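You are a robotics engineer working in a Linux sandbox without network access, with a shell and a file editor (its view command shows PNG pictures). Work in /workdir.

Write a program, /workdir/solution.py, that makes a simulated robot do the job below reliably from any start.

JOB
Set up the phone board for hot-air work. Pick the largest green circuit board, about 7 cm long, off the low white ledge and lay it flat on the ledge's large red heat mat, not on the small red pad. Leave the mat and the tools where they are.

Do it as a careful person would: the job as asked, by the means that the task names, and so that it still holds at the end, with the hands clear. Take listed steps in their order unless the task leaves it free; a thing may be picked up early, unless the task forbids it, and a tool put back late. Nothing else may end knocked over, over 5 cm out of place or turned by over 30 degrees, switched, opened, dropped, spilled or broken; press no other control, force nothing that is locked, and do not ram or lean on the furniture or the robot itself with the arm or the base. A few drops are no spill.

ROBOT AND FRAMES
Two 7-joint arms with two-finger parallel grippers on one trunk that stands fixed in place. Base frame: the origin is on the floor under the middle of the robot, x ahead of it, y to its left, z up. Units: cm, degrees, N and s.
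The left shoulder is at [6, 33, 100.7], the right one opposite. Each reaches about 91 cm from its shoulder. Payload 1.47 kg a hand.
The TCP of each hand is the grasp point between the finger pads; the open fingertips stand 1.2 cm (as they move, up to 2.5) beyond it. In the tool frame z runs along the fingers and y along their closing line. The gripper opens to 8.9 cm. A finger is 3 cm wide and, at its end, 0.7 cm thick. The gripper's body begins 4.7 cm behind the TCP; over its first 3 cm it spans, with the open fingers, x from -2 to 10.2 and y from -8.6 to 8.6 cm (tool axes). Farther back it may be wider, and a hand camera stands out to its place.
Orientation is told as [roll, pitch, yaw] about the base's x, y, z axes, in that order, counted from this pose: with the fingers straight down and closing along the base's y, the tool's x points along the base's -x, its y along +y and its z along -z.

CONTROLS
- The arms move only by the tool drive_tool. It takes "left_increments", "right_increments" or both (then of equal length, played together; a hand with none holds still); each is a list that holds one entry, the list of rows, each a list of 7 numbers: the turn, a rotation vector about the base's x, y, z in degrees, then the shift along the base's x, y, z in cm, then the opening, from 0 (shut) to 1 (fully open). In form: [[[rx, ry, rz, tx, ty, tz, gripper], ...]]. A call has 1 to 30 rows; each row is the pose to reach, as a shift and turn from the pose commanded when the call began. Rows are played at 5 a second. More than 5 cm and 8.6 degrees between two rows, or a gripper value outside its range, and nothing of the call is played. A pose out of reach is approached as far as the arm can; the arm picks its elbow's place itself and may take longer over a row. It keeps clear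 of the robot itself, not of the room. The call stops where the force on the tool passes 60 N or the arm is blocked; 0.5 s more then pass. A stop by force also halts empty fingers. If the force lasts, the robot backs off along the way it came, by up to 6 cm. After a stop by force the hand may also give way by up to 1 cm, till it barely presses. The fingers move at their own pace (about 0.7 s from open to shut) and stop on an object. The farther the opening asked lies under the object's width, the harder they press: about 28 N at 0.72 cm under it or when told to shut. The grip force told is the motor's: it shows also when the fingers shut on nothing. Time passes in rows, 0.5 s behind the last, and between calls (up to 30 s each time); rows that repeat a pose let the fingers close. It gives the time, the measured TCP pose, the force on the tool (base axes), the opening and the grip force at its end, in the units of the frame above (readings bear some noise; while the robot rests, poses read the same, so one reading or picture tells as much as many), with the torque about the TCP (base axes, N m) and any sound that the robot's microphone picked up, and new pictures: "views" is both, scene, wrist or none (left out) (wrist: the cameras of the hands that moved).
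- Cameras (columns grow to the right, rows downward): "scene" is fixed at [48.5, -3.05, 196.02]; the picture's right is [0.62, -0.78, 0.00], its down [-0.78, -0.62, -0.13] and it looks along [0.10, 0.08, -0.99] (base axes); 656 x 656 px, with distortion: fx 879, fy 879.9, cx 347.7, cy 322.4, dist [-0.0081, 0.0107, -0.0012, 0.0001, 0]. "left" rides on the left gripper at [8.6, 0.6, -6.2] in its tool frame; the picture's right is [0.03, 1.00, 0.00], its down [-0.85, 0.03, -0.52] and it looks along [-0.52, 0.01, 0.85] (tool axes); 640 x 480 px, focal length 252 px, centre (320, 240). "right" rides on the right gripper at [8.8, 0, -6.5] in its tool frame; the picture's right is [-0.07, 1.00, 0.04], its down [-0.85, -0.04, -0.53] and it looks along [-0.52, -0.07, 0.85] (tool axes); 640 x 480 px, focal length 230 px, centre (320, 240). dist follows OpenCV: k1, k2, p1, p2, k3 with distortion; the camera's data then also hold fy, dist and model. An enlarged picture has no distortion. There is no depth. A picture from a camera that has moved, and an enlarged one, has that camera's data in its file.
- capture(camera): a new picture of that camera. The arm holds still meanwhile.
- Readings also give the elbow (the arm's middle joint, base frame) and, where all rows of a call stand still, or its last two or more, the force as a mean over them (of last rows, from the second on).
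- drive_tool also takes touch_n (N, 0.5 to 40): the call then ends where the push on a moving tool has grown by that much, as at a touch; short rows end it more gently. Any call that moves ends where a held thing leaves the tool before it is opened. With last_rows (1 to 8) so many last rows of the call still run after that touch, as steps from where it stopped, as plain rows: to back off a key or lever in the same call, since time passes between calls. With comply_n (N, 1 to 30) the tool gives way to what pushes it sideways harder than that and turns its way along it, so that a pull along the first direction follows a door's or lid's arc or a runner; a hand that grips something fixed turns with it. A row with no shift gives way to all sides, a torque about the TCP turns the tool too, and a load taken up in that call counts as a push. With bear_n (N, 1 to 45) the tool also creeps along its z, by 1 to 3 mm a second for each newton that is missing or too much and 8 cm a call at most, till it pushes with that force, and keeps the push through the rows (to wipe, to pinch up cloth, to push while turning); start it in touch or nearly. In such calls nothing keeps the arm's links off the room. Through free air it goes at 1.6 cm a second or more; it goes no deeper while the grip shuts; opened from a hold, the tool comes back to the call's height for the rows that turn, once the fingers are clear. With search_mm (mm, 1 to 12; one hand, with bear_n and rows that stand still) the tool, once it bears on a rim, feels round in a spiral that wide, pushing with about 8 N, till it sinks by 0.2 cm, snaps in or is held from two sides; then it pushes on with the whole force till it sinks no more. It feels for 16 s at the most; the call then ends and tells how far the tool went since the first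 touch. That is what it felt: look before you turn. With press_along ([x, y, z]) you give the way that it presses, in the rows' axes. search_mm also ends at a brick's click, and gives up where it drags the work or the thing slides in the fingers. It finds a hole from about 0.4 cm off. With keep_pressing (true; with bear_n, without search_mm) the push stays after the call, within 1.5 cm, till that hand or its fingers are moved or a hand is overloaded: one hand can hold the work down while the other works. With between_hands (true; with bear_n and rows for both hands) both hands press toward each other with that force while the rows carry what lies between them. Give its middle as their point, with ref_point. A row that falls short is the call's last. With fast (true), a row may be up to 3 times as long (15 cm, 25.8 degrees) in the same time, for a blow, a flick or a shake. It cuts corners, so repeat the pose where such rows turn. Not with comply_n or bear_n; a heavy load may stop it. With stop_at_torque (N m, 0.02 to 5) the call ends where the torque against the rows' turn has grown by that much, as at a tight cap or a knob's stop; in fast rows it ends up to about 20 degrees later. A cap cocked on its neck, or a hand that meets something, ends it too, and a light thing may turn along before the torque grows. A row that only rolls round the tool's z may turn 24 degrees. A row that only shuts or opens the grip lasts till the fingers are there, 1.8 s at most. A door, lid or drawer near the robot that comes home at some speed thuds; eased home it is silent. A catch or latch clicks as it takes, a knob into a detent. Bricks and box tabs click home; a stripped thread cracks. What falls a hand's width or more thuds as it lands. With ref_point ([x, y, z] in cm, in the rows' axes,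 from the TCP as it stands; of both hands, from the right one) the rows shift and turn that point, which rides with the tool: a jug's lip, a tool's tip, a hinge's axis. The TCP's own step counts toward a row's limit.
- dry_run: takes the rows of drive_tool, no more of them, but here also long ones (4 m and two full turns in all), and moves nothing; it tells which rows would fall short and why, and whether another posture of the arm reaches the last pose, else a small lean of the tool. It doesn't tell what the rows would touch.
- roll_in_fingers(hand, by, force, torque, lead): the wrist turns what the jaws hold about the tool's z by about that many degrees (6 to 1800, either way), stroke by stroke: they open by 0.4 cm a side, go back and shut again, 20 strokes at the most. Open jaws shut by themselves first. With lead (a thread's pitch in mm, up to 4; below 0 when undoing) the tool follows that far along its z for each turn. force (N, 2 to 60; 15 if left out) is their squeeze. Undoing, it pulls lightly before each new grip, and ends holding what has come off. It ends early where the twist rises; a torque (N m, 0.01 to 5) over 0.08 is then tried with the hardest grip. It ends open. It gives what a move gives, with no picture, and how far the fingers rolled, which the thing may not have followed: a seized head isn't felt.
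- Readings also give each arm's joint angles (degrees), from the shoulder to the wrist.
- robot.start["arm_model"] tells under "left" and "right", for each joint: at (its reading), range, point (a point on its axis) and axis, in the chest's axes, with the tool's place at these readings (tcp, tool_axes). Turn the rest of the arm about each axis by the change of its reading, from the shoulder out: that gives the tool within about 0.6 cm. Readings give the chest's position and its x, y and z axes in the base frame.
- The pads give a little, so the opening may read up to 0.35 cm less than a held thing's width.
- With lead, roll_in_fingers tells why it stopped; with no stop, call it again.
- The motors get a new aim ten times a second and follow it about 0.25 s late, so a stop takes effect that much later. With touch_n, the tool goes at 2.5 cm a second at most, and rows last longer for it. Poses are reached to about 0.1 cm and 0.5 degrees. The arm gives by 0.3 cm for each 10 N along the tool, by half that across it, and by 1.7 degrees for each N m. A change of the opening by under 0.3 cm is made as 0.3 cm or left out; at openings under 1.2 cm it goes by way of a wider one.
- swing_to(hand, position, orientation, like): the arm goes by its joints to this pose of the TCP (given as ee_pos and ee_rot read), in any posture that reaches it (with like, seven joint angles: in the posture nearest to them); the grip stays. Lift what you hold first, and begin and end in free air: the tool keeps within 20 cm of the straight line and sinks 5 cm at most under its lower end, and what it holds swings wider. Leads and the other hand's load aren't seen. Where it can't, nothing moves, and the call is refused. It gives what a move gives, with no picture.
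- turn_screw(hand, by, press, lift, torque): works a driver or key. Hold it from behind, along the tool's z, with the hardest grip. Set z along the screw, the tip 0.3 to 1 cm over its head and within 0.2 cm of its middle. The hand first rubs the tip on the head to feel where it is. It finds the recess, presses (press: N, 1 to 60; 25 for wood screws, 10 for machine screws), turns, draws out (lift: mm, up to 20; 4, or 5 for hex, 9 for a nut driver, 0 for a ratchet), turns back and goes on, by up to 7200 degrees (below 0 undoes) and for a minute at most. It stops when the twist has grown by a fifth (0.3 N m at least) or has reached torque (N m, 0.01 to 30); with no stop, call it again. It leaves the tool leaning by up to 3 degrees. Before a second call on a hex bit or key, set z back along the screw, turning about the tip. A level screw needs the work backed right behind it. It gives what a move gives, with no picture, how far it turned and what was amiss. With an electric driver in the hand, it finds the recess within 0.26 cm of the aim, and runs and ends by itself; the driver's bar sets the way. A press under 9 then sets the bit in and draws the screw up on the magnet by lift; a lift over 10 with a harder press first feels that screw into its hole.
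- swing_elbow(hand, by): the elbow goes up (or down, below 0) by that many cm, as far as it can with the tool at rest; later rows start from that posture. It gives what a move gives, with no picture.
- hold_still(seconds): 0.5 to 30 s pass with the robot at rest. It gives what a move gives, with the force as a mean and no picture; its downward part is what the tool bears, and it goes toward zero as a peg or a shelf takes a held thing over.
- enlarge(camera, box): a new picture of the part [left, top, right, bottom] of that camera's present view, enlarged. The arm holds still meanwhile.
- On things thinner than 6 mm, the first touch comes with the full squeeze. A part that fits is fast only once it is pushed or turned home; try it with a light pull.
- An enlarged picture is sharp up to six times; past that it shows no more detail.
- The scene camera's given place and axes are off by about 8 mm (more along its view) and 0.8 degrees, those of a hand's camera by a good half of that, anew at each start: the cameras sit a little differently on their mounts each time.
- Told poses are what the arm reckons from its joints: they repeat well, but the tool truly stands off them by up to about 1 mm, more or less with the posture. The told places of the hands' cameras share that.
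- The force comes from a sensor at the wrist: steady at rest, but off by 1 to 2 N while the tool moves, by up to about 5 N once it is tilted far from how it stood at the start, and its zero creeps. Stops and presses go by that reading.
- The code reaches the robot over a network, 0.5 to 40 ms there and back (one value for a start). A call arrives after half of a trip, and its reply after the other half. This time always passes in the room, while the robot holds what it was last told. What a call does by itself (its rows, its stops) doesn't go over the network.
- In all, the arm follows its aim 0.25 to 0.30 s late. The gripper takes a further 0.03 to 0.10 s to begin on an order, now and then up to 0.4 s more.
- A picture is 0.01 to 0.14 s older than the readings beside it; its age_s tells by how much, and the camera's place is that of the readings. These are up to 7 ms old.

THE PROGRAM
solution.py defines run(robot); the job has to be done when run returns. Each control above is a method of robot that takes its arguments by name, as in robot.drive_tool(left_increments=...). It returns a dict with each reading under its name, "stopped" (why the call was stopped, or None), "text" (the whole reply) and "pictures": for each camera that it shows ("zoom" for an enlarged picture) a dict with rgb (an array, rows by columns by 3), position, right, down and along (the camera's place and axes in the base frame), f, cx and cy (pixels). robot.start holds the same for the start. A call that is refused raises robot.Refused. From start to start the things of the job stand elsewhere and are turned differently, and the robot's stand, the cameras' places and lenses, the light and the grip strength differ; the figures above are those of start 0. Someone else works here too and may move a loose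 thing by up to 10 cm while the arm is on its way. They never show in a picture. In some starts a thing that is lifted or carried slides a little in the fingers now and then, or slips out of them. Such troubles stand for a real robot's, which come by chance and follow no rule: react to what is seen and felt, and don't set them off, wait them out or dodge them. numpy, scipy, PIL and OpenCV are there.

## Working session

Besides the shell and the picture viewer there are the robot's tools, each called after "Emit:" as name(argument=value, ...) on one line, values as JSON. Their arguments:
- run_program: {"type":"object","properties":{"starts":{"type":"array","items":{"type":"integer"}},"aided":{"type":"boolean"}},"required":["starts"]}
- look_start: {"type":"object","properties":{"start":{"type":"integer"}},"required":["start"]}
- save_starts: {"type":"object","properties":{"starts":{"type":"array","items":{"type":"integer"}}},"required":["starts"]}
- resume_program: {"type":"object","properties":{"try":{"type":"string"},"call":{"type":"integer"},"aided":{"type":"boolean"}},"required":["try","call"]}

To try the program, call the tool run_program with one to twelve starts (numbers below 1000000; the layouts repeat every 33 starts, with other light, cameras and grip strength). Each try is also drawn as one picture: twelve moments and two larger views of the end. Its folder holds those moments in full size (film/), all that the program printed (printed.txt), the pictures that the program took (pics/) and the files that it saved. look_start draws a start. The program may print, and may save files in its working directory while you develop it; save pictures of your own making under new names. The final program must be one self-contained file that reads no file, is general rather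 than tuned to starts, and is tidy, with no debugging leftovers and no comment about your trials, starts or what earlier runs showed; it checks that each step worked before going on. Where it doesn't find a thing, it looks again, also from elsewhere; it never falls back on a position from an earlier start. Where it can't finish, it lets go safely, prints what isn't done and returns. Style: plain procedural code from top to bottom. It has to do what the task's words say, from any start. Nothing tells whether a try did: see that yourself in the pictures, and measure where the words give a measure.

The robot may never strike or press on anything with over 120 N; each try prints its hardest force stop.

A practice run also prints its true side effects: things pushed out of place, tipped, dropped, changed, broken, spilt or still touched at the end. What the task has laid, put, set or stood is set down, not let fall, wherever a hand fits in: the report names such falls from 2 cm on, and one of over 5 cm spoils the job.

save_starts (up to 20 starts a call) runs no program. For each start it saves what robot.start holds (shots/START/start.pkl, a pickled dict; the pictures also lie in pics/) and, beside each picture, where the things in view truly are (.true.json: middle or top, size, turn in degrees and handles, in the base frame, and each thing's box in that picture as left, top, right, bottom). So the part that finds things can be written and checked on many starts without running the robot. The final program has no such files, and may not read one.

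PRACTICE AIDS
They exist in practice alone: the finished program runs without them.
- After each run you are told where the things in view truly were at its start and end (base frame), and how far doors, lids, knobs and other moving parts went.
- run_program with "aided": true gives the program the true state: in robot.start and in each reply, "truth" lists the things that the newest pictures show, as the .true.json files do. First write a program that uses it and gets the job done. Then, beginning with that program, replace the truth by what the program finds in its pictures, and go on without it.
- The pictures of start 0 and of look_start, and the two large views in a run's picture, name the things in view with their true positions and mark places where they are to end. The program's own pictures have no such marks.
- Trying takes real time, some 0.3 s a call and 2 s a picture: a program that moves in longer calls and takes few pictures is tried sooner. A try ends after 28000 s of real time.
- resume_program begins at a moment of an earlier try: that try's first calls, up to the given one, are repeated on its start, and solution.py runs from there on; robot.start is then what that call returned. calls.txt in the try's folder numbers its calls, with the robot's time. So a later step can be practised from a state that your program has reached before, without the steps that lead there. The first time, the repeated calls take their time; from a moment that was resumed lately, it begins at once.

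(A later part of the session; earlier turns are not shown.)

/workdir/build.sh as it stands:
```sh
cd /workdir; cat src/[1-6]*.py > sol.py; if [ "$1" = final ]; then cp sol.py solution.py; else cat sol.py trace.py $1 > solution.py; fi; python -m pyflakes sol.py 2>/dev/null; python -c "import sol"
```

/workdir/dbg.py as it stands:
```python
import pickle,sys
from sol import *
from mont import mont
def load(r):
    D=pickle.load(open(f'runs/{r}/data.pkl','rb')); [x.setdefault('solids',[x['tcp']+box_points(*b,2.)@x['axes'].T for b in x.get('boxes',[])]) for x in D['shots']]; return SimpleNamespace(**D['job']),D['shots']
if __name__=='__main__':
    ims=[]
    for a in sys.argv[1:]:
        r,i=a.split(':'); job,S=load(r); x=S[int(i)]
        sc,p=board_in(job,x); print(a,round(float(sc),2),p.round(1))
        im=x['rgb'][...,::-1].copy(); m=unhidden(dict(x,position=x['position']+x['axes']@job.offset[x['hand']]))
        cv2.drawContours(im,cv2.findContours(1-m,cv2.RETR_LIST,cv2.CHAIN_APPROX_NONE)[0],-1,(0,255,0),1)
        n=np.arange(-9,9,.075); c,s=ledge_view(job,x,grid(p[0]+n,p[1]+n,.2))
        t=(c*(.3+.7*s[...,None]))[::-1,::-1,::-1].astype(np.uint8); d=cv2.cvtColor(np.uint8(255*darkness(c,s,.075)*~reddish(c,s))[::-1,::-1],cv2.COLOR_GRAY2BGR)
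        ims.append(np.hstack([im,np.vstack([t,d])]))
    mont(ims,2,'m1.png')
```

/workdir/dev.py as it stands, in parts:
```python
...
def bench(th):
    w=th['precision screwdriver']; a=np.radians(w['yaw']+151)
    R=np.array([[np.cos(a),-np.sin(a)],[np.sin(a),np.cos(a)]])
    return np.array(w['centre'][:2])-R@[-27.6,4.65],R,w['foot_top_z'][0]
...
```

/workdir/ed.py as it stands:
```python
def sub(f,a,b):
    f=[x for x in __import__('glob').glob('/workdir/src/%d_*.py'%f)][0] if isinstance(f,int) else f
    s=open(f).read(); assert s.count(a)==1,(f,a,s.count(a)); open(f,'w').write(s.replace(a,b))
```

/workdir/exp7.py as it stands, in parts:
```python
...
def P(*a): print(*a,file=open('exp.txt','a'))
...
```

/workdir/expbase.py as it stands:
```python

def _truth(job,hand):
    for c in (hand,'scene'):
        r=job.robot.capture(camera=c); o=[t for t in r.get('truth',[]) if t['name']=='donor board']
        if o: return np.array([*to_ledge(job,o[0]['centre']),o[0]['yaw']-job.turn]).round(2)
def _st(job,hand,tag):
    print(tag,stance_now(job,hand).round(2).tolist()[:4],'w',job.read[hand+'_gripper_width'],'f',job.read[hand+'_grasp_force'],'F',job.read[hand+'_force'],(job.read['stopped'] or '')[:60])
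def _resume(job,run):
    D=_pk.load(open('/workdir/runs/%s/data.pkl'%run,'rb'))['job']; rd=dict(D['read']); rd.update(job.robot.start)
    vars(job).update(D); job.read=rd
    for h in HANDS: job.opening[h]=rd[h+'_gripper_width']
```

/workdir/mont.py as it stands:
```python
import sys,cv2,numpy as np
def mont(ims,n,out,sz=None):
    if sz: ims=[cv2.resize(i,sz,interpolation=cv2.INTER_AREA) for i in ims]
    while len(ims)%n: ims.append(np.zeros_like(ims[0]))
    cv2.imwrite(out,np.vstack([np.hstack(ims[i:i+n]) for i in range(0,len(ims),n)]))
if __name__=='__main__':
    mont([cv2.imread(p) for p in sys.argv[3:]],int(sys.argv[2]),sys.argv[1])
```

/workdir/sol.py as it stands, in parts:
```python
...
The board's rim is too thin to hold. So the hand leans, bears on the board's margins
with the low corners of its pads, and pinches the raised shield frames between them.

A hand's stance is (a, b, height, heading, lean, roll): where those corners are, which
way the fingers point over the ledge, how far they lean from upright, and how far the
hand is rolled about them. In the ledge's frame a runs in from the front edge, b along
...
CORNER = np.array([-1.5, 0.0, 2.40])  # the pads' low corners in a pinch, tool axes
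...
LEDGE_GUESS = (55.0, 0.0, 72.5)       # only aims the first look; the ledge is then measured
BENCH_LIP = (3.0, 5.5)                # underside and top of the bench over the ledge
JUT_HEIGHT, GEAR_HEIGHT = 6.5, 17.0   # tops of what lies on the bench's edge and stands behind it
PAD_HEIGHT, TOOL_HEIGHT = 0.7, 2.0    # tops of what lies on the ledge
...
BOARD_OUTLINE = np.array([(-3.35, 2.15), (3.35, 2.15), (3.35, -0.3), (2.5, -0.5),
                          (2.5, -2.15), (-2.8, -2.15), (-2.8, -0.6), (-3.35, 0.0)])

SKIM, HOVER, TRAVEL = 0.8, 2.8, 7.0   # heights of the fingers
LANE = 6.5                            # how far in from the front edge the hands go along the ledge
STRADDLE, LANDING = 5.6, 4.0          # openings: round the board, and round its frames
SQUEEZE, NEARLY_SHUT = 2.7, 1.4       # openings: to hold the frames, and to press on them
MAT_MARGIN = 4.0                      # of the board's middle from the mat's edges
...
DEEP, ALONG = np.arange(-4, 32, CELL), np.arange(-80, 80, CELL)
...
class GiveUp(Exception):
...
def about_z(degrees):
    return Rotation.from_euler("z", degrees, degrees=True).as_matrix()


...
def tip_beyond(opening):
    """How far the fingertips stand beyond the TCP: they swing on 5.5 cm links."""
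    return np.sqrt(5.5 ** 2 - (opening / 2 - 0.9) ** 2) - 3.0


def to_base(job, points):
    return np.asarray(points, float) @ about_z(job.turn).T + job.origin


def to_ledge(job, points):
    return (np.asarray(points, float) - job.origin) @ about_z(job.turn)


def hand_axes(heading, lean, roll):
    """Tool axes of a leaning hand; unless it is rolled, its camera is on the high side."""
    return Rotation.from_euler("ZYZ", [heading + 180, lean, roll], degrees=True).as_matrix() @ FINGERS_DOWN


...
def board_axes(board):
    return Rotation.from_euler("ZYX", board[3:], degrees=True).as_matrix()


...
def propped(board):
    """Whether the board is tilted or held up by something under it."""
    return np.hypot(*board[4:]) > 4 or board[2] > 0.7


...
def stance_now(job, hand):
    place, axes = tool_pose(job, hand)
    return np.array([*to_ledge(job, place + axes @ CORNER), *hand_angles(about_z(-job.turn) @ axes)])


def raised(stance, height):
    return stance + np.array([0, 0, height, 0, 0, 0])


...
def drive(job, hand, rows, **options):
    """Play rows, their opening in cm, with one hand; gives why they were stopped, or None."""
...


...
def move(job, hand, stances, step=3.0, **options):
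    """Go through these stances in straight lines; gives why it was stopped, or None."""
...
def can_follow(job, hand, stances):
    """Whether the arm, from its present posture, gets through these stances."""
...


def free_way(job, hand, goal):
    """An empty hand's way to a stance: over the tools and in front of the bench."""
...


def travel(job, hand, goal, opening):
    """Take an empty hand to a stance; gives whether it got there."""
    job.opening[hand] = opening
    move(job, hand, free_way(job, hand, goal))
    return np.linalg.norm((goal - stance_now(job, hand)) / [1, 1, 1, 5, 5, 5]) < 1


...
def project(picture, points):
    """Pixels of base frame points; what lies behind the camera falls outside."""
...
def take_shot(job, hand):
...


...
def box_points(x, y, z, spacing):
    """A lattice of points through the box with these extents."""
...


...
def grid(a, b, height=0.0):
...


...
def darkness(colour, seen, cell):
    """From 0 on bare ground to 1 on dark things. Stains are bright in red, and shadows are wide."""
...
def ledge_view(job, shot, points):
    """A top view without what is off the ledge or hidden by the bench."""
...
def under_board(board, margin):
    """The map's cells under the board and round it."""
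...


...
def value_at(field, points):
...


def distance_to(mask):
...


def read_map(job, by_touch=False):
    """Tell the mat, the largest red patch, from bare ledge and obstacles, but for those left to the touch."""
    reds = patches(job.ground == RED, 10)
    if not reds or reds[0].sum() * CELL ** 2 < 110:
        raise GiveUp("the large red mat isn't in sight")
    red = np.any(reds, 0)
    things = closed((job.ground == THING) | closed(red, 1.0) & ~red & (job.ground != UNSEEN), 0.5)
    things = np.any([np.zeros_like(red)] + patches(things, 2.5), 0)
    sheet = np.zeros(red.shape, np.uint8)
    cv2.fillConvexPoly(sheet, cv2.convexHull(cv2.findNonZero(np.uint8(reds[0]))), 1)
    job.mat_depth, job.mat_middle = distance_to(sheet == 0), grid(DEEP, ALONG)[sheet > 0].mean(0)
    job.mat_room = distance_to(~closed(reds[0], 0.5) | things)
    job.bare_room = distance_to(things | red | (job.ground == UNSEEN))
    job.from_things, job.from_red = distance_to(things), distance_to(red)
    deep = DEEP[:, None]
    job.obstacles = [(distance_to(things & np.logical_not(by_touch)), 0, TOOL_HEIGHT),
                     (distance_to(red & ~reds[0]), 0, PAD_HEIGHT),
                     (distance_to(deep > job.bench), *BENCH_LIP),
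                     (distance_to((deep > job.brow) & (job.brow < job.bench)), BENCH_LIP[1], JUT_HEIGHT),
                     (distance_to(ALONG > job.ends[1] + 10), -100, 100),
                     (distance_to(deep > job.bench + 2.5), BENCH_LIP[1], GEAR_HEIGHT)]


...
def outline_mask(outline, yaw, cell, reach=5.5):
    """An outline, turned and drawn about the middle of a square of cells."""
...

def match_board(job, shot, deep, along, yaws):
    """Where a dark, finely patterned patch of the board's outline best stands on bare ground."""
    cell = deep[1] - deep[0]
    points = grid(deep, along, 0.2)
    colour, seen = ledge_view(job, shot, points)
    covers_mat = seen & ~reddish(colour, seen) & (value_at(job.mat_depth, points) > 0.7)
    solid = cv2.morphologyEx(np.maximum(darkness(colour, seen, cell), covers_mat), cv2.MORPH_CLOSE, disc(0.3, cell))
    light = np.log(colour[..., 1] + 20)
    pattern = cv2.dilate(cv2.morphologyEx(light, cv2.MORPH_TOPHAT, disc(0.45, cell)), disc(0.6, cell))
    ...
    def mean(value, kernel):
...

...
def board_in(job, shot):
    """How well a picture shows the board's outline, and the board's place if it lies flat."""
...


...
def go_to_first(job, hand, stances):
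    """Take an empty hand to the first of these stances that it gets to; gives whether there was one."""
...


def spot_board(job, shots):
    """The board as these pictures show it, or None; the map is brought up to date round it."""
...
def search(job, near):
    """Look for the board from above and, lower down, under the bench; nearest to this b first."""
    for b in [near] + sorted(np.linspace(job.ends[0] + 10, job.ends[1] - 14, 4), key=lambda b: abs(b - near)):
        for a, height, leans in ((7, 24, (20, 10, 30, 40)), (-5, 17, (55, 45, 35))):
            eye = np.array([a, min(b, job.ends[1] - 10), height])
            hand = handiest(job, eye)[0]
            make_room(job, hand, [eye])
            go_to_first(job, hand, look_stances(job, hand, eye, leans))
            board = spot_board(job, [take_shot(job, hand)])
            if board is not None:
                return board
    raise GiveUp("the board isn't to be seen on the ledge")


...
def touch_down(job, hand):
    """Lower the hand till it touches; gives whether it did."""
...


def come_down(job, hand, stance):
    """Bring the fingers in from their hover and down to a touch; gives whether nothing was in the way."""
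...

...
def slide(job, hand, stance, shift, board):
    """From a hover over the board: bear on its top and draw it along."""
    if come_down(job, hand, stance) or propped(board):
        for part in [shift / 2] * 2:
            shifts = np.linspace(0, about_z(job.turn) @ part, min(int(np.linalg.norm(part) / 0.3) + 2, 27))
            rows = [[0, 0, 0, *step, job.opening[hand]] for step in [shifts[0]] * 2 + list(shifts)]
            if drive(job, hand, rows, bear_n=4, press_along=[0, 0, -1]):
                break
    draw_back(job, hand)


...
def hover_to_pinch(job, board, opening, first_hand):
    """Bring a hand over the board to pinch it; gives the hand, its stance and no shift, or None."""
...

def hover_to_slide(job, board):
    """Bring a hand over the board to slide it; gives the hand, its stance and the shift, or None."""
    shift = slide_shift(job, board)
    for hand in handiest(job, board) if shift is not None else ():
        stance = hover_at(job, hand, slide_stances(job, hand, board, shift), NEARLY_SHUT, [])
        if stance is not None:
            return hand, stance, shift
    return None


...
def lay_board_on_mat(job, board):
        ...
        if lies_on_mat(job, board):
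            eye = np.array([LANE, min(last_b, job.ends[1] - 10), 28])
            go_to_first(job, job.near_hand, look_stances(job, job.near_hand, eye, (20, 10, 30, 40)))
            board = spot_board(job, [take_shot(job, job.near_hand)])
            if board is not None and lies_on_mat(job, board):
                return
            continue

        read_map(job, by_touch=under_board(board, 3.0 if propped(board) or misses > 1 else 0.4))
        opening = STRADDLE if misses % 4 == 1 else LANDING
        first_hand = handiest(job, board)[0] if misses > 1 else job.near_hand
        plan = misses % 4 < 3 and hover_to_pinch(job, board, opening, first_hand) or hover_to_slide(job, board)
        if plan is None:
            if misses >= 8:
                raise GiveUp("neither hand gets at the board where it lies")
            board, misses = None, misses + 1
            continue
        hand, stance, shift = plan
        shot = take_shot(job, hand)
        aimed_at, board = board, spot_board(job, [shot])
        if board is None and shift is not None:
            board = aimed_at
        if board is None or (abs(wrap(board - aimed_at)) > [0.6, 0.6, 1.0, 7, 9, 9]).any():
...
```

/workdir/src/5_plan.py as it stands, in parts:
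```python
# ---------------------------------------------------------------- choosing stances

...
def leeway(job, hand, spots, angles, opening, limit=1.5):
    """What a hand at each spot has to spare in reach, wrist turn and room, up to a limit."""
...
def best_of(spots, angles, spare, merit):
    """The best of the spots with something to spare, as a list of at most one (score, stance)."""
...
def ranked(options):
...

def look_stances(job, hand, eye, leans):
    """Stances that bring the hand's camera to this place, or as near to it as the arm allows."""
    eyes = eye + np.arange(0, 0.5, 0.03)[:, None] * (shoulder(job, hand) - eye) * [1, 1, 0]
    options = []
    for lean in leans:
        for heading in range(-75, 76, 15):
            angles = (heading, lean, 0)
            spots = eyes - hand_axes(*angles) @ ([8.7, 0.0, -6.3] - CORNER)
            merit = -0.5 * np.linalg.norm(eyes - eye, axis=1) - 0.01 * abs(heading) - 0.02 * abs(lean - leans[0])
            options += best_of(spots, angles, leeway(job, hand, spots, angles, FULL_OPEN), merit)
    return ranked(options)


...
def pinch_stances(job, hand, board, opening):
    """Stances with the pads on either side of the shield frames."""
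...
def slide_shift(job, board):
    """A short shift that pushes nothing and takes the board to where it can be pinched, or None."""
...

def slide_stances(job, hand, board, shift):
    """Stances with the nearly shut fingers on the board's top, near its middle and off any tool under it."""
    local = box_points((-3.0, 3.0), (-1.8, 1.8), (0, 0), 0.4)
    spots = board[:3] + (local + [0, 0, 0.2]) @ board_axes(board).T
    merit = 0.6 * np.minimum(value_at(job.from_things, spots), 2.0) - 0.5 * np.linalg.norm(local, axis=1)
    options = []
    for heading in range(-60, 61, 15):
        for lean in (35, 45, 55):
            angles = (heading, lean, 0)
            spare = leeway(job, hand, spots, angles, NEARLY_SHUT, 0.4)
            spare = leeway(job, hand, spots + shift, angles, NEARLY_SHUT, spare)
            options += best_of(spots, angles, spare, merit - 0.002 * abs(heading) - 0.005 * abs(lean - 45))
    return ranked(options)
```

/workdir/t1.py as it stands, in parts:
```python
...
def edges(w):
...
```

```bash
cd /workdir && cat expbase.py > exp17.py && cat >> exp17.py <<'E'
def get_bearings(job):
    _resume(job,'036_start102')
def lay_board_on_mat(job,b):
    h='right'
    b=spot_board(job,[take_shot(job,h)]); print(b,_truth(job,h),'bench',job.bench,job.ends)
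    def st(p,ang):
        A=hand_axes(*ang); tip=np.array([0,-.7*np.sign(A[2,1]),tip_beyond(0)])
        return np.array([*(p-A@(tip-CORNER)),*ang])
    def tipnow():
        s=stance_now(job,h); return (s[:3]-st(np.zeros(3),s[3:])[:3]).round(2)
    for roll in (90,-90):
        ang=(0,50,roll); g=st(np.array([10,b[1]+9,3]),ang); ok=can_follow(job,h,free_way(job,h,g)); print(roll,ok)
        if ok: break
    print(travel(job,h,g,0))
    move(job,h,[st(np.array([11,b[1]+9,.6]),ang)]); move(job,h,[st(np.array([11,b[1]+9,-1]),ang)],.07,touch_n=1.5); z0=tipnow()[2]; print('ledge',tipnow())
    for z in (.3,1.0,2.6):
        move(job,h,[st(np.array([13.5,b[1]+9,z0+z]),ang)],1); move(job,h,[st(np.array([18.5,b[1]+9,z0+z]),ang)],.2,touch_n=2); print('lip',z,tipnow(),job.read[h+'_force'])
        move(job,h,[st(np.array([13.5,b[1]+9,z0+z]),ang)],1)
    for bear in (4,12,1.5):
        t=_truth(job,h); p=np.array([t[0],t[1],.8])
        move(job,h,[st(p,ang)],1); touch_down(job,h); print('touch',tipnow())
        rows=[[0,0,0,*(about_z(job.turn)@[-s,0,0]),0] for s in [0]*5+list(np.arange(0,1.3,.15))]
        drive(job,h,rows,bear_n=bear,press_along=[0,0,-1]); print(bear,tipnow(),job.read[h+'_force'],_truth(job,h)-t)
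        move(job,h,[raised(stance_now(job,h),.8)])
E
sh build.sh exp17.py
```

```text
(no output)
```

Emit:
resume_program(try="036_start102", call=29, aided=true)

```text
start 102: the program ran to its end; ended at 108 s after 33 calls; force stops 0; side effects: the hand isn't clear of donor board; picture: runs/039_start102/film.png
truly, at the start (base frame, cm): donor board middle [48.9, -36.3, 73.3], turned -129.0 degrees; worn heat mat top [50.4, 10.3, 73.3], turned -110.0 degrees; warmer dial middle [57.9, -27.2, 83.7], turned to 0.0 degrees (shut 0.0, open 270.0); warmer power switch middle [58.8, -22.8, 83.8], turned to -0.0 degrees (shut 0.0, open 24.0); opened phone middle [54.8, -18.8, 79.0], turned -95.0 degrees; UV start key middle [57.8, -54.2, 87.6], slid to -0.0 (shut 0.0, open 0.2); blue port board middle [59.0, 4.0, 78.9], turned -39.0 degrees; UV curing lamp middle [58.6, -50.5, 83.0], turned -95.0 degrees; charger power switch middle [68.1, -37.1, 80.5], turned to -0.0 degrees (shut 0.0, open 24.0); SIM reader flex cable middle [59.4, 0.9, 79.0], turned 34.0 degrees; screen warmer middle [70.1, -23.0, 83.9], turned -95.0 degrees; clear wrapper film middle [49.7, -21.3, 73.3], its own corners [[46.2, -18.3, 73.8], [47.1, -25.1, 73.1], [53.2, -24.4, 73.1], [52.4, -17.5, 73.8]], 100% lying open; old toothbrush middle [50.2, 2.6, 74.0], turned -148.0 degrees; precision screwdriver middle [43.0, -16.2, 74.0], turned -156.0 degrees; camera bracket middle [67.0, 13.7, 79.1], turned -79.0 degrees; cell charger middle [73.6, -39.2, 80.6], turned -95.0 degrees
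truly, at the end (base frame, cm): donor board middle [46.6, -45.7, 73.3], turned -130.0 degrees; worn heat mat top [50.4, 10.3, 73.3], turned -110.0 degrees; UV curing lamp middle [58.6, -50.5, 83.0], turned -95.0 degrees; scratched circuit board middle [57.3, -63.0, 78.7], turned -116.0 degrees; buzzer module middle [65.2, 24.4, 79.2], turned -80.0 degrees; warmer dial middle [57.9, -27.2, 83.7], turned to 0.0 degrees (shut 0.0, open 270.0); blue port board middle [59.0, 4.0, 78.9], turned -39.0 degrees; old toothbrush middle [50.2, 2.6, 74.0], turned -148.0 degrees; clear wrapper film middle [49.7, -21.3, 73.3], its own corners [[46.2, -18.3, 73.8], [47.1, -25.1, 73.1], [53.2, -24.4, 73.1], [52.4, -17.5, 73.8]], 100% lying open; camera bracket middle [67.0, 13.7, 79.1], turned -79.0 degrees; charger power switch middle [68.1, -37.1, 80.5], turned to -0.0 degrees (shut 0.0, open 24.0); SIM reader flex cable middle [59.4, 0.9, 79.0], turned 34.0 degrees; used paper wipe middle [70.2, 16.9, 79.0], its own corners [[67.9, 19.9, 78.9], [69.5, 13.2, 78.9], [72.4, 13.9, 78.9], [70.8, 20.6, 78.9]], 100% lying open; warmer power switch middle [58.8, -22.8, 83.8], turned to -0.0 degrees (shut 0.0, open 24.0); old phone cell middle [57.8, -70.0, 79.6], turned -5.0 degrees; cracked screen glass middle [71.0, 24.9, 79.5], turned 5.0 degrees
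truly, parts that move: warmer dial turns from 0 (shut) to 270 (open) degrees: 0 at the start, 0 to 0 on the way, 0 at the end; warmer power switch turns from 0 (shut) to 24 (open) degrees: -0 at the start, -0 to -0 on the way, -0 at the end; UV start key slides from 0 (shut) to 2 (open) mm: -0 at the start, -0 to -0 on the way, -0 at the end; charger power switch turns from 0 (shut) to 24 (open) degrees: -0 at the start, -0 to -0 on the way, -0 at the end
[  12.73667185  -40.9530117    -0.         -126.22514344    0.
    0.        ] [ 1.277e+01 -4.102e+01  1.000e-01 -1.245e+02] bench 16.399999999999977 [-46.25  33.  ]
90 True
True
ledge [ 11.03 -31.99  -0.15]
lip 0.3 [ 17.74 -31.95   0.12] [-0.1, -0.6, -0.5]
lip 1.0 [ 16.92 -31.94   0.77] [-1.0, -0.6, -0.3]
lip 2.6 [ 15.68 -32.02   2.45] [-0.4, -0.4, 0.2]
touch [ 12.77 -41.01   0.11]
4 [ 11.77 -41.    -0.05] [3.0, -0.8, 5.1] [0. 0. 0. 0.]
touch [ 12.72 -41.02   0.1 ]
12 [ 1.195e+01 -4.109e+01 -3.000e-02] [6.0, -1.4, 9.8] [0. 0. 0. 0.]
touch [ 12.72 -41.03   0.07]
1.5 [ 11.59 -41.07  -0.  ] [1.5, -0.6, 2.5] [0. 0. 0. 0.]
The board lies flat on the large red mat.
```

```bash
cd /workdir
cat > t12.py <<'E'
from dbg import *
ims=[]
for r,i in (('036_start117',9),('036_start106',11)):
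    job,S=load(r); x=S[i]; sc,p=board_in(job,x); print(sc,p.round(1),to_ledge(job,x['position']).round(1),job.bench,job.brow.min(),np.interp(p[1],ALONG,job.brow))
    xx=dict(x,position=x['position']+x['axes']@job.offset[x['hand']]); im=cv2.resize(x['rgb'][...,::-1],None,fx=3,fy=3)
    for z,c in ((3,(0,0,255)),(3.9,(0,255,0)),(5.5,(255,0,0))):
        q=(project(xx,to_base(job,[[16.6,p[1]+6,z],[16.6,p[1]+12,z]]))*3+1).astype(int); cv2.line(im,tuple(q[0]),tuple(q[1]),c,1)
    c=project(xx,to_base(job,p[:3]+[-2,3,0]))*3; im=cv2.getRectSubPix(im,(480,320),tuple(map(float,c)))
    n=np.arange(-8,8,.05); c,s=ledge_view(job,x,grid(p[0]+n,p[1]+n,.2))
    t=(c*(.3+.7*s[...,None]))[::-1,::-1,::-1].astype(np.uint8); d=cv2.cvtColor(np.uint8(255*darkness(c,s,.05))[::-1,::-1],cv2.COLOR_GRAY2BGR)
    ims.append(np.hstack([im,t,d]))
cv2.imwrite('m1.png',np.vstack(ims))
E
python t12.py
```

```text
0.38349426 [ 18.4 -36.1   0.  -58.5   0.    0. ] [ -5.4 -35.   16.9] 16.599999999999977 13.599999999999977 16.599999999999977
0.4110876 [  19.4  -30.1    0.  -171.     0.     0. ] [ -4.8 -29.8  17.1] 16.09999999999998 12.59999999999998 16.09999999999998
```

View /workdir/m1.png

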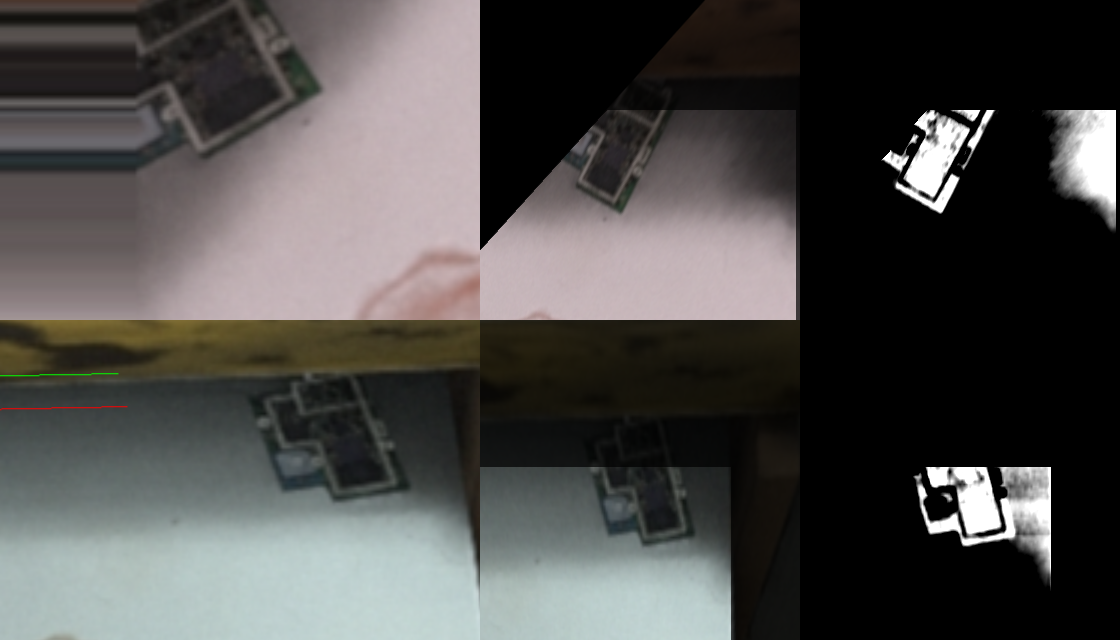

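```bash
cd /workdir && python - <<'E'
from ed import sub
sub(1,'BENCH_LIP = (3.0, 5.5) ','BENCH_LIP = (3.7, 5.5) ')
sub(1,'''(-2.8, -0.6), (-3.35, 0.0)])
''','''(-2.8, -0.6), (-3.35, 0.0)])
FRAMES_OUTLINE = np.array([(-2.55, 1.8), (3.15, 1.7), (3.15, -0.45), (0.5, -0.45),
                           (0.5, -1.55), (-2.05, -1.55), (-2.05, -0.45), (-2.55, -0.45)])
''')
sub(1,'''SQUEEZE, NEARLY_SHUT = 2.7, 1.4       # openings: to hold the frames, and to press on them''',
'''SQUEEZE, SHUT = 2.7, 0.0              # openings: to hold the frames, and to slide the board''')
sub(1,'''between them.

A hand's''','''between them.
Where there is no room for that, the shut fingers first slide the board into the open.

A hand's''')
sub(2,'''    """Take an empty hand to a stance; gives whether it got there."""
    job.opening[hand] = opening
    move(job, hand, free_way(job, hand, goal))
''','''    """Take an empty hand to a stance; gives whether it got there. Shut fingers rise before they open."""
    way = free_way(job, hand, goal)
    if job.opening[hand] == SHUT:
        move(job, hand, way[:1])
    job.opening[hand] = opening
    move(job, hand, way)
''')
sub(4,'def read_map(job, by_touch=False):','def read_map(job, by_touch=False, headroom=BENCH_LIP[0]):')
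sub(4,'(distance_to(deep > job.bench), *BENCH_LIP),','(distance_to(deep > job.bench), headroom, BENCH_LIP[1]),')
sub(4,'''def match_board(''','''def relief(board, points):
    """For each point: 0 beside the board, 1 on its margins and 2 on its frames."""
    steps = sum(outline_mask(outline, 0, 0.1) > 0.5 for outline in (BOARD_OUTLINE, FRAMES_OUTLINE))
    local = (points - board[:3]) @ board_axes(board)
    index = np.clip(np.round(local / 0.1).astype(int) + len(steps) // 2, 0, len(steps) - 1)
    return steps[index[..., 0], index[..., 1]]


def match_board(''')
s=open('src/5_plan.py').read(); i=s.index('def slide_stances('); j=s.index('# ------',i)
open('src/5_plan.py','w').write(s[:i]+'''def purchase(job, board, edges, shift):
    """How surely a finger's edge takes the board along from each place, or 0 where it mustn't bear.

    On the board's top it may skid; behind a step it can't. Off the middle it turns the board.
    """
    ahead = shift / np.linalg.norm(shift)
    scattered = edges + box_points((-0.25, 0.25), (-0.25, 0.25), (0, 0), 0.5)[:, None, None]
    first, later = relief(board, scattered), relief(board, scattered + ahead)
    on_top, hooks = first.max(-1) > 0, later.max(-1) > first.max(-1)
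    met = np.where(hooks[..., None], later, first)
    aside = np.average((scattered - board[:3]) @ about_z(90) @ ahead, -1, met == met.max(-1, keepdims=True))
    from_things = value_at(job.from_things, edges).min(-1)
    bare = (from_things > 1.0) & (value_at(job.from_red, edges).min(-1) > 1.0) & (not propped(board))
    supported = (edges[..., 0].min(-1) > 0.5) & (edges[..., 1].min(-1) > job.ends[0])
    merit = 4 + 2 * hooks.mean(0) - 0.7 * abs(aside).mean(0) + 0.8 * np.minimum(from_things, 2.0)
    return merit * (supported & (on_top | hooks & bare).all(0))


def slide_stances(job, hand, board, shift):
    """Stances with the shut fingers' low edge on the board. Rolled flat, they reach in under the bench."""
    places = board[:3] + box_points((-4.4, 4.4), (-3.2, 3.2), (0.2, 0.2), 0.4) @ board_axes(board).T
    choices = [(heading, lean, 0) for heading in range(-60, 61, 20) for lean in (35, 45, 55)]
    choices += [(side * heading, lean, side * 90) for side in (1, -1) for heading in (-15, 5, 25) for lean in (40, 50)]
    options = []
    for angles in choices:
        tips = (box_points((-1.5, 1.5), (-0.7, 0.7), [tip_beyond(SHUT)] * 2, 0.3) - CORNER) @ hand_axes(*angles).T
        edge = tips[tips[:, 2] < tips[:, 2].min() + 0.01]
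        spots = places - edge.mean(0)
        merit = purchase(job, board, spots[:, None] + edge, shift)
        spare = leeway(job, hand, spots + shift, angles, SHUT, leeway(job, hand, spots, angles, SHUT, 1.2 * (merit > 0)))
        merit -= 0.1 * np.linalg.norm(places - board[:3], axis=1) + abs(np.subtract(angles, (0, 45, 0))).sum() / 400
        options += best_of(spots - [0, 0, 0.5], angles, 0.6 * spare, merit)
    return ranked(options)


'''+s[j:])
sub(5,'''def look_stances(job, hand, eye, leans):
    """Stances that bring the hand's camera to this place, or as near to it as the arm allows."""''',
'''def look_stances(job, hand, eye, leans=(20, 10, 30, 40), back=0):
    """Stances with the hand's camera so far back from this place and facing it, as nearly as the arm allows."""''')
sub(5,'''spots = eyes - hand_axes(*angles) @ ([8.7, 0.0, -6.3] - CORNER)
            merit = -0.5 * np.linalg.norm(eyes - eye, axis=1) - 0.01 * abs(heading)''',
'''spots = eyes - back * about_z(heading)[:, 0] - hand_axes(*angles) @ ([8.7, 0.0, -6.3] - CORNER)
            merit = -0.5 * np.linalg.norm(eyes - eye, axis=1) - 0.01 * abs(heading)''')
E
grep -n "look_stances\|NEARLY\|^def survey\|^def search\|^def slide\|^def make_room" src/*.py
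```

```text
src/5_plan.py:43:def look_stances(job, hand, eye, leans):
src/5_plan.py:111:def slide_shift(job, board):
src/5_plan.py:127:def slide_stances(job, hand, board, shift):
src/5_plan.py:136:            spare = leeway(job, hand, spots, angles, NEARLY_SHUT, 0.4)
src/5_plan.py:137:            spare = leeway(job, hand, spots + shift, angles, NEARLY_SHUT, spare)
src/6_act.py:3:def make_room(job, hand, places):
src/6_act.py:37:def survey(job, height):
src/6_act.py:47:            go_to_first(job, hand, look_stances(job, hand, eye, (20, 10, 30, 40)))
src/6_act.py:67:def search(job, near):
src/6_act.py:74:            go_to_first(job, hand, look_stances(job, hand, eye, leans))
src/6_act.py:170:def slide(job, hand, stance, shift, board):
src/6_act.py:207:        stance = hover_at(job, hand, slide_stances(job, hand, board, shift), NEARLY_SHUT, [])
src/6_act.py:237:            go_to_first(job, job.near_hand, look_stances(job, job.near_hand, eye, (20, 10, 30, 40)))Traceback (most recent call last):
  File "<stdin>", line 37, in <module>
ValueError: substring not found
```

```bash
cd /workdir && python - <<'E'
from ed import sub
s=open('src/5_plan.py').read(); i=s.index('def slide_stances(')
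open('src/5_plan.py','w').write(s[:i]+'''def purchase(job, board, edges, shift):
    """How surely a finger's edge takes the board along from each place, or 0 where it mustn't bear.

    On the board's top it may skid; behind a step it can't. Off the middle it turns the board.
    """
    ahead = shift / np.linalg.norm(shift)
    scattered = edges + box_points((-0.25, 0.25), (-0.25, 0.25), (0, 0), 0.5)[:, None, None]
    first, later = relief(board, scattered), relief(board, scattered + ahead)
    on_top, hooks = first.max(-1) > 0, later.max(-1) > first.max(-1)
    met = np.where(hooks[..., None], later, first)
    aside = np.average((scattered - board[:3]) @ about_z(90) @ ahead, -1, met == met.max(-1, keepdims=True))
    from_things = value_at(job.from_things, edges).min(-1)
    bare = (from_things > 1.0) & (value_at(job.from_red, edges).min(-1) > 1.0) & (not propped(board))
    supported = (edges[..., 0].min(-1) > 0.5) & (edges[..., 1].min(-1) > job.ends[0])
    merit = 4 + 2 * hooks.mean(0) - 0.7 * abs(aside).mean(0) + 0.8 * np.minimum(from_things, 2.0)
    return merit * (supported & (on_top | hooks & bare).all(0))


def slide_stances(job, hand, board, shift):
    """Stances with the shut fingers' low edge on the board. Rolled flat, they reach in under the bench."""
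    places = board[:3] + box_points((-4.4, 4.4), (-3.2, 3.2), (0.2, 0.2), 0.4) @ board_axes(board).T
    choices = [(heading, lean, 0) for heading in range(-60, 61, 20) for lean in (35, 45, 55)]
    choices += [(side * heading, lean, side * 90) for side in (1, -1) for heading in (-15, 5, 25) for lean in (40, 50)]
    options = []
    for angles in choices:
        tips = (box_points((-1.5, 1.5), (-0.7, 0.7), [tip_beyond(SHUT)] * 2, 0.3) - CORNER) @ hand_axes(*angles).T
        edge = tips[tips[:, 2] < tips[:, 2].min() + 0.01]
        spots = places - edge.mean(0)
        merit = purchase(job, board, spots[:, None] + edge, shift)
        spare = leeway(job, hand, spots, angles, SHUT, 1.2 * (merit > 0))
        spare = leeway(job, hand, spots + shift, angles, SHUT, spare)
        merit -= 0.1 * np.linalg.norm(places - board[:3], axis=1) + abs(np.subtract(angles, (0, 45, 0))).sum() / 400
        options += best_of(spots - [0, 0, 0.5], angles, 0.6 * spare, merit)
    return ranked(options)


''')
sub(5,'''def look_stances(job, hand, eye, leans):
    """Stances that bring the hand's camera to this place, or as near to it as the arm allows."""''',
'''def look_stances(job, hand, eye, leans=(20, 10, 30, 40), back=0):
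    """Stances with the hand's camera so far back from this place and facing it, as nearly as the arm allows."""''')
sub(5,'spots = eyes - hand_axes(*angles) @ ([8.7','spots = eyes - back * about_z(heading)[:, 0] - hand_axes(*angles) @ ([8.7')
sub(6,'go_to_first(job, hand, look_stances(job, hand, eye, (20, 10, 30, 40)))','go_to_first(job, hand, look_stances(job, hand, eye))')
sub(6,'look_stances(job, job.near_hand, eye, (20, 10, 30, 40))','look_stances(job, job.near_hand, eye)')
sub(6,'for a, height, leans in ((7, 24, (20, 10, 30, 40)), (-5, 17, (55, 45, 35))):','for a, height, *slant in ((7, 24), (17, 17, (55, 45, 35), 21)):')
sub(6,'look_stances(job, hand, eye, leans))','look_stances(job, hand, eye, *slant))')
sub(6,'''    """From a hover over the board: bear on its top and draw it along."""
    if come_down(job, hand, stance) or propped(board):
''','''    """From a hover: feel in as far as the bench lets the fingers, bear on the board and draw it along."""
    move(job, hand, [raised(stance, SKIM)], step=0.3, touch_n=3)
    if touch_down(job, hand) and (stance_now(job, hand)[2] < stance[2] + 1.2 or propped(board)):
''')
sub(6,'''def hover_to_slide(job, board):''','''def hover_to_slide(job, board, by_touch):''')
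sub(6,'''    shift = slide_shift(job, board)
''','''    shift = slide_shift(job, board)
    read_map(job, by_touch, FELT_HEADROOM)
''')
sub(6,'shift), NEARLY_SHUT, [])','shift), SHUT, [])')
sub(6,'''        read_map(job, by_touch=under_board(board, 3.0 if propped(board) or misses > 1 else 0.4))
''','''        by_touch = under_board(board, 3.0 if propped(board) or misses > 1 else 0.4)
        read_map(job, by_touch)
''')
sub(6,'''        plan = misses % 4 < 3 and hover_to_pinch(job, board, opening, first_hand) or hover_to_slide(job, board)
''','''        plan = misses % 4 < 3 and hover_to_pinch(job, board, opening, first_hand)
        plan = plan or hover_to_slide(job, board, by_touch)
        read_map(job)
''')
sub(1,'''JUT_HEIGHT, GEAR''','''FELT_HEADROOM = 5.2                   # stands for that underside where the fingers feel for it, with no margin
JUT_HEIGHT, GEAR''')
E
sh build.sh; cat > t14.py <<'E'
from dbg import *
import time
for r,h,B in (('036_start117','right',[(19.7,-34.6,152),(13.7,-38.3,147),(14,-30,0),(14,-30,180),(14,-30,90),(19,-30,90),(1.5,-20,20)]),('036_start106','left',[(19.4,-30,-170),(13.4,-30,-166)]),('036_start84','right',[(18.5,-38.8,148)]),('036_start102','right',[(14.1,-31.2,-126),(12.7,-41,-126)]),('036_start118','left',[(15.8,28.1,-143)])):
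    job,S=load(r)
    for a,b,y in B:
        bd=np.array([a,b,0,y,0,0.]); t=time.time(); bt=under_board(bd,.4); read_map(job,bt); np_=len(pinch_stances(job,h,bd,4.0)); sh=slide_shift(job,bd); read_map(job,bt,FELT_HEADROOM)
        st=slide_stances(job,h,bd,sh) if sh is not None else []
        o=''
        if st:
            s=st[0]; tips=(box_points((-1.5,1.5),(-.7,.7),[tip_beyond(0)]*2,.3)-CORNER)@hand_axes(*s[3:]).T; e=s[:3]+tips[tips[:,2]<tips[:,2].min()+.01]
            o=(e.mean(0).round(1).tolist(),s[3:].tolist(),int(relief(bd,e).max()),int(relief(bd,e+sh/np.linalg.norm(sh)).max()),purchase(job,bd,e[None],sh).round(1).tolist())
        print(r[4:],(a,b,y),np_,None if sh is None else sh[:2].round(1),*o,'%.1fs'%(time.time()-t))
for r,I in (('036_start106',(4,5,7,9,11,13)),('036_start117',(4,6,7,9,11,13)),('036_start84',(5,6,7,9))):
    job,S=load(r); print(r,[(i,round(float(s),2),p[[0,1,3]].round().tolist()) for i in I for s,p in [board_in(job,S[i])]])
E
python t14.py
```

```text
start117 (19.7, -34.6, 152) 0 [-9.8  0. ] [15.8, -33.4, -0.3] [15.0, 50.0, -90.0] 1 0 [5.5] 1.2s
start117 (13.7, -38.3, 147) 0 [-3.8  0. ] [16.5, -37.7, -0.3] [5.0, 50.0, 90.0] 1 2 [7.5] 1.9s
start117 (14, -30, 0) 2 [-2.2  0. ] [14.8, -31.6, -0.3] [0.0, 55.0, 0.0] 1 2 [6.8] 2.0s
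start117 (14, -30, 180) 1 [-3.8  0. ] [16.8, -29.2, -0.3] [5.0, 50.0, 90.0] 1 2 [7.4] 2.0s
start117 (14, -30, 90) 0 [-6.  0.] [16.0, -28.8, -0.3] [5.0, 50.0, 90.0] 1 2 [7.5] 2.0s
start117 (19, -30, 90) 0 [-11.2   0. ] [17.0, -28.8, -0.3] [5.0, 50.0, 90.0] 1 0 [5.4] 1.3s
start117 (1.5, -20, 20) 4 [4.5 0. ] [0.5, -17.4, -0.3] [0.0, 45.0, 0.0] 1 1 [6.2] 1.1s
start106 (19.4, -30, -170) 0 [-10.5   0. ] [16.4, -28.9, -0.3] [15.0, 50.0, -90.0] 2 0 [5.4] 1.0s
start106 (13.4, -30, -166) 0 [-4.5  0. ] [16.7, -30.0, -0.3] [-5.0, 50.0, -90.0] 1 2 [7.4] 1.4s
start84 (18.5, -38.8, 148) 0 [-8.2  0. ] [15.1, -39.0, -0.3] [15.0, 50.0, -90.0] 1 0 [5.5] 1.2s
start102 (14.1, -31.2, -126) 0 [-3.8 -0.8] [16.9, -32.8, -0.3] [5.0, 50.0, 90.0] 0 2 [7.1] 1.6s
start102 (12.7, -41, -126) 0 [-2.2  0.8] [15.2, -42.3, -0.3] [20.0, 55.0, 0.0] 0 2 [7.4] 1.7s
start118 (15.8, 28.1, -143) 0 [-5.2  0. ] [13.2, 28.2, -0.3] [0.0, 45.0, 0.0] 1 0 [5.5] 1.4s
036_start106 [(4, 0.32, [18.0, -32.0, 72.0]), (5, 0.43, [18.0, -32.0, 76.0]), (7, 0.45, [19.0, -30.0, -170.0]), (9, 0.53, [19.0, -30.0, -168.0]), (11, 0.45, [19.0, -30.0, -168.0]), (13, 0.43, [20.0, -30.0, -170.0])]
036_start117 [(4, 0.32, [19.0, -34.0, 58.0]), (6, 0.32, [20.0, -33.0, 60.0]), (7, 0.53, [20.0, -35.0, 153.0]), (9, 0.34, [18.0, -36.0, -27.0]), (11, 0.39, [19.0, -36.0, -21.0]), (13, 0.79, [20.0, -35.0, 152.0])]
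036_start84 [(5, 0.61, [19.0, -39.0, 148.0]), (6, 0.46, [18.0, -39.0, -33.0]), (7, 0.68, [18.0, -39.0, 148.0]), (9, 0.63, [18.0, -39.0, 148.0])]
```

```bash
cd /workdir && python - <<'E'
from ed import sub
sub(5,'''    merit = 4 + 2 * hooks.mean(0) - 0.7 * abs(aside).mean(0) + 0.8 * np.minimum(from_things, 2.0)
''','''    grip = np.where(hooks, 7.0, 6.0 - 0.5 * np.linalg.norm(edges.mean(1) - board[:3], axis=1))
    merit = (grip - 0.7 * abs(aside)).mean(0) + 0.8 * np.minimum(from_things, 2.0)
''')
sub(5,'''        merit -= 0.1 * np.linalg.norm(places - board[:3], axis=1) + abs(np.subtract(angles, (0, 45, 0))).sum() / 400
        options += best_of(spots - [0, 0, 0.5], angles, 0.6 * spare, merit)
''','''        merit -= abs(np.subtract(angles, (0, 45, 0))).sum() / 400
        options += best_of(spots - [0, 0, 0.5], angles, 0.6 * spare, merit)
''')
E
sh build.sh; python t14.py | head -13 | cut -c1-120; nproc; cat > t15.py <<'E'
from dbg import *
import glob,multiprocessing as mp
def f(r):
    cv2.setNumThreads(1); job,S=load(r); out=[]
    for i,x in enumerate(S[:18]):
        sc,p=board_in(job,x)
        # blank the best match, look for the runner-up under the bench
        for lo,hi in ((job.ends[0],p[1]-5),(p[1]+5,job.ends[1])):
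            if hi-lo<10: continue
            s2,q=match_board(job,x,np.arange(11,30,.15),np.arange(lo,hi,.15),range(0,360,12))
            if q[0]>job.bench: out.append((round(float(s2),2),r,i,q[:2].round().tolist(),round(job.ends[0])))
    return out
with mp.Pool(4) as P: R=sum(P.map(f,[d[5:] for d in glob.glob('runs/03[56]_*')]),[])
print(len(R)); [print(r) for r in sorted(R)[::-1][:8]]
E
time python t15.py
```

```text
start117 (19.7, -34.6, 152) 0 [-9.8  0. ] [16.5, -34.7, -0.3] [5.0, 50.0, 90.0] 2 0 [5.9] 1.3s
start117 (13.7, -38.3, 147) 0 [-3.8  0. ] [16.5, -37.7, -0.3] [5.0, 50.0, 90.0] 1 2 [8.5] 1.9s
start117 (14, -30, 0) 2 [-2.2  0. ] [14.8, -31.6, -0.3] [0.0, 55.0, 0.0] 1 2 [7.8] 2.0s
start117 (14, -30, 180) 1 [-3.8  0. ] [17.2, -29.6, -0.3] [5.0, 50.0, 90.0] 1 2 [8.5] 2.0s
start117 (14, -30, 90) 0 [-6.  0.] [16.0, -28.8, -0.3] [5.0, 50.0, 90.0] 1 2 [8.5] 2.1s
start117 (19, -30, 90) 0 [-11.2   0. ] [17.0, -29.2, -0.3] [5.0, 50.0, 90.0] 1 0 [6.2] 1.3s
start117 (1.5, -20, 20) 4 [4.5 0. ] [1.5, -20.0, -0.3] [0.0, 45.0, 0.0] 2 2 [7.3] 1.1s
start106 (19.4, -30, -170) 0 [-10.5   0. ] [16.4, -29.3, -0.3] [-5.0, 50.0, -90.0] 2 0 [5.8] 1.0s
start106 (13.4, -30, -166) 0 [-4.5  0. ] [16.7, -30.0, -0.3] [-5.0, 50.0, -90.0] 1 2 [8.4] 1.4s
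start84 (18.5, -38.8, 148) 0 [-8.2  0. ] [16.8, -39.2, -0.3] [-5.0, 50.0, -90.0] 2 2 [6.7] 1.3s
start102 (14.1, -31.2, -126) 0 [-3.8 -0.8] [16.9, -32.8, -0.3] [5.0, 50.0, 90.0] 0 2 [8.1] 1.7s
start102 (12.7, -41, -126) 0 [-2.2  0.8] [15.5, -42.6, -0.3] [20.0, 55.0, 0.0] 0 2 [8.5] 1.8s
start118 (15.8, 28.1, -143) 0 [-5.2  0. ] [15.2, 28.2, -0.3] [-5.0, 50.0, -90.0] 2 2 [7.2] 1.4s
2
139
(0.26, '035_start83', 5, [18.0, 25.0], -35)
(0.26, '035_start83', 1, [18.0, 24.0], -35)
(0.25, '035_start82', 6, [18.0, 21.0], -39)
(0.25, '035_start82', 2, [18.0, 20.0], -39)
(0.25, '035_start72', 1, [18.0, 26.0], -33)
(0.25, '035_start67', 5, [17.0, 28.0], -32)
(0.24, '035_start83', 0, [18.0, 25.0], -35)
(0.24, '035_start71', 1, [18.0, 22.0], -37)
real	2m52.008s
user	5m34.988s
sys	0m3.245s
```

```bash
cd /workdir && python - <<'E'
from ed import sub
sub(6,'if score < 0.45:','if score < (0.33 if board[0] > job.bench else 0.45):')
E
sh build.sh
```

```text
(no output)
```

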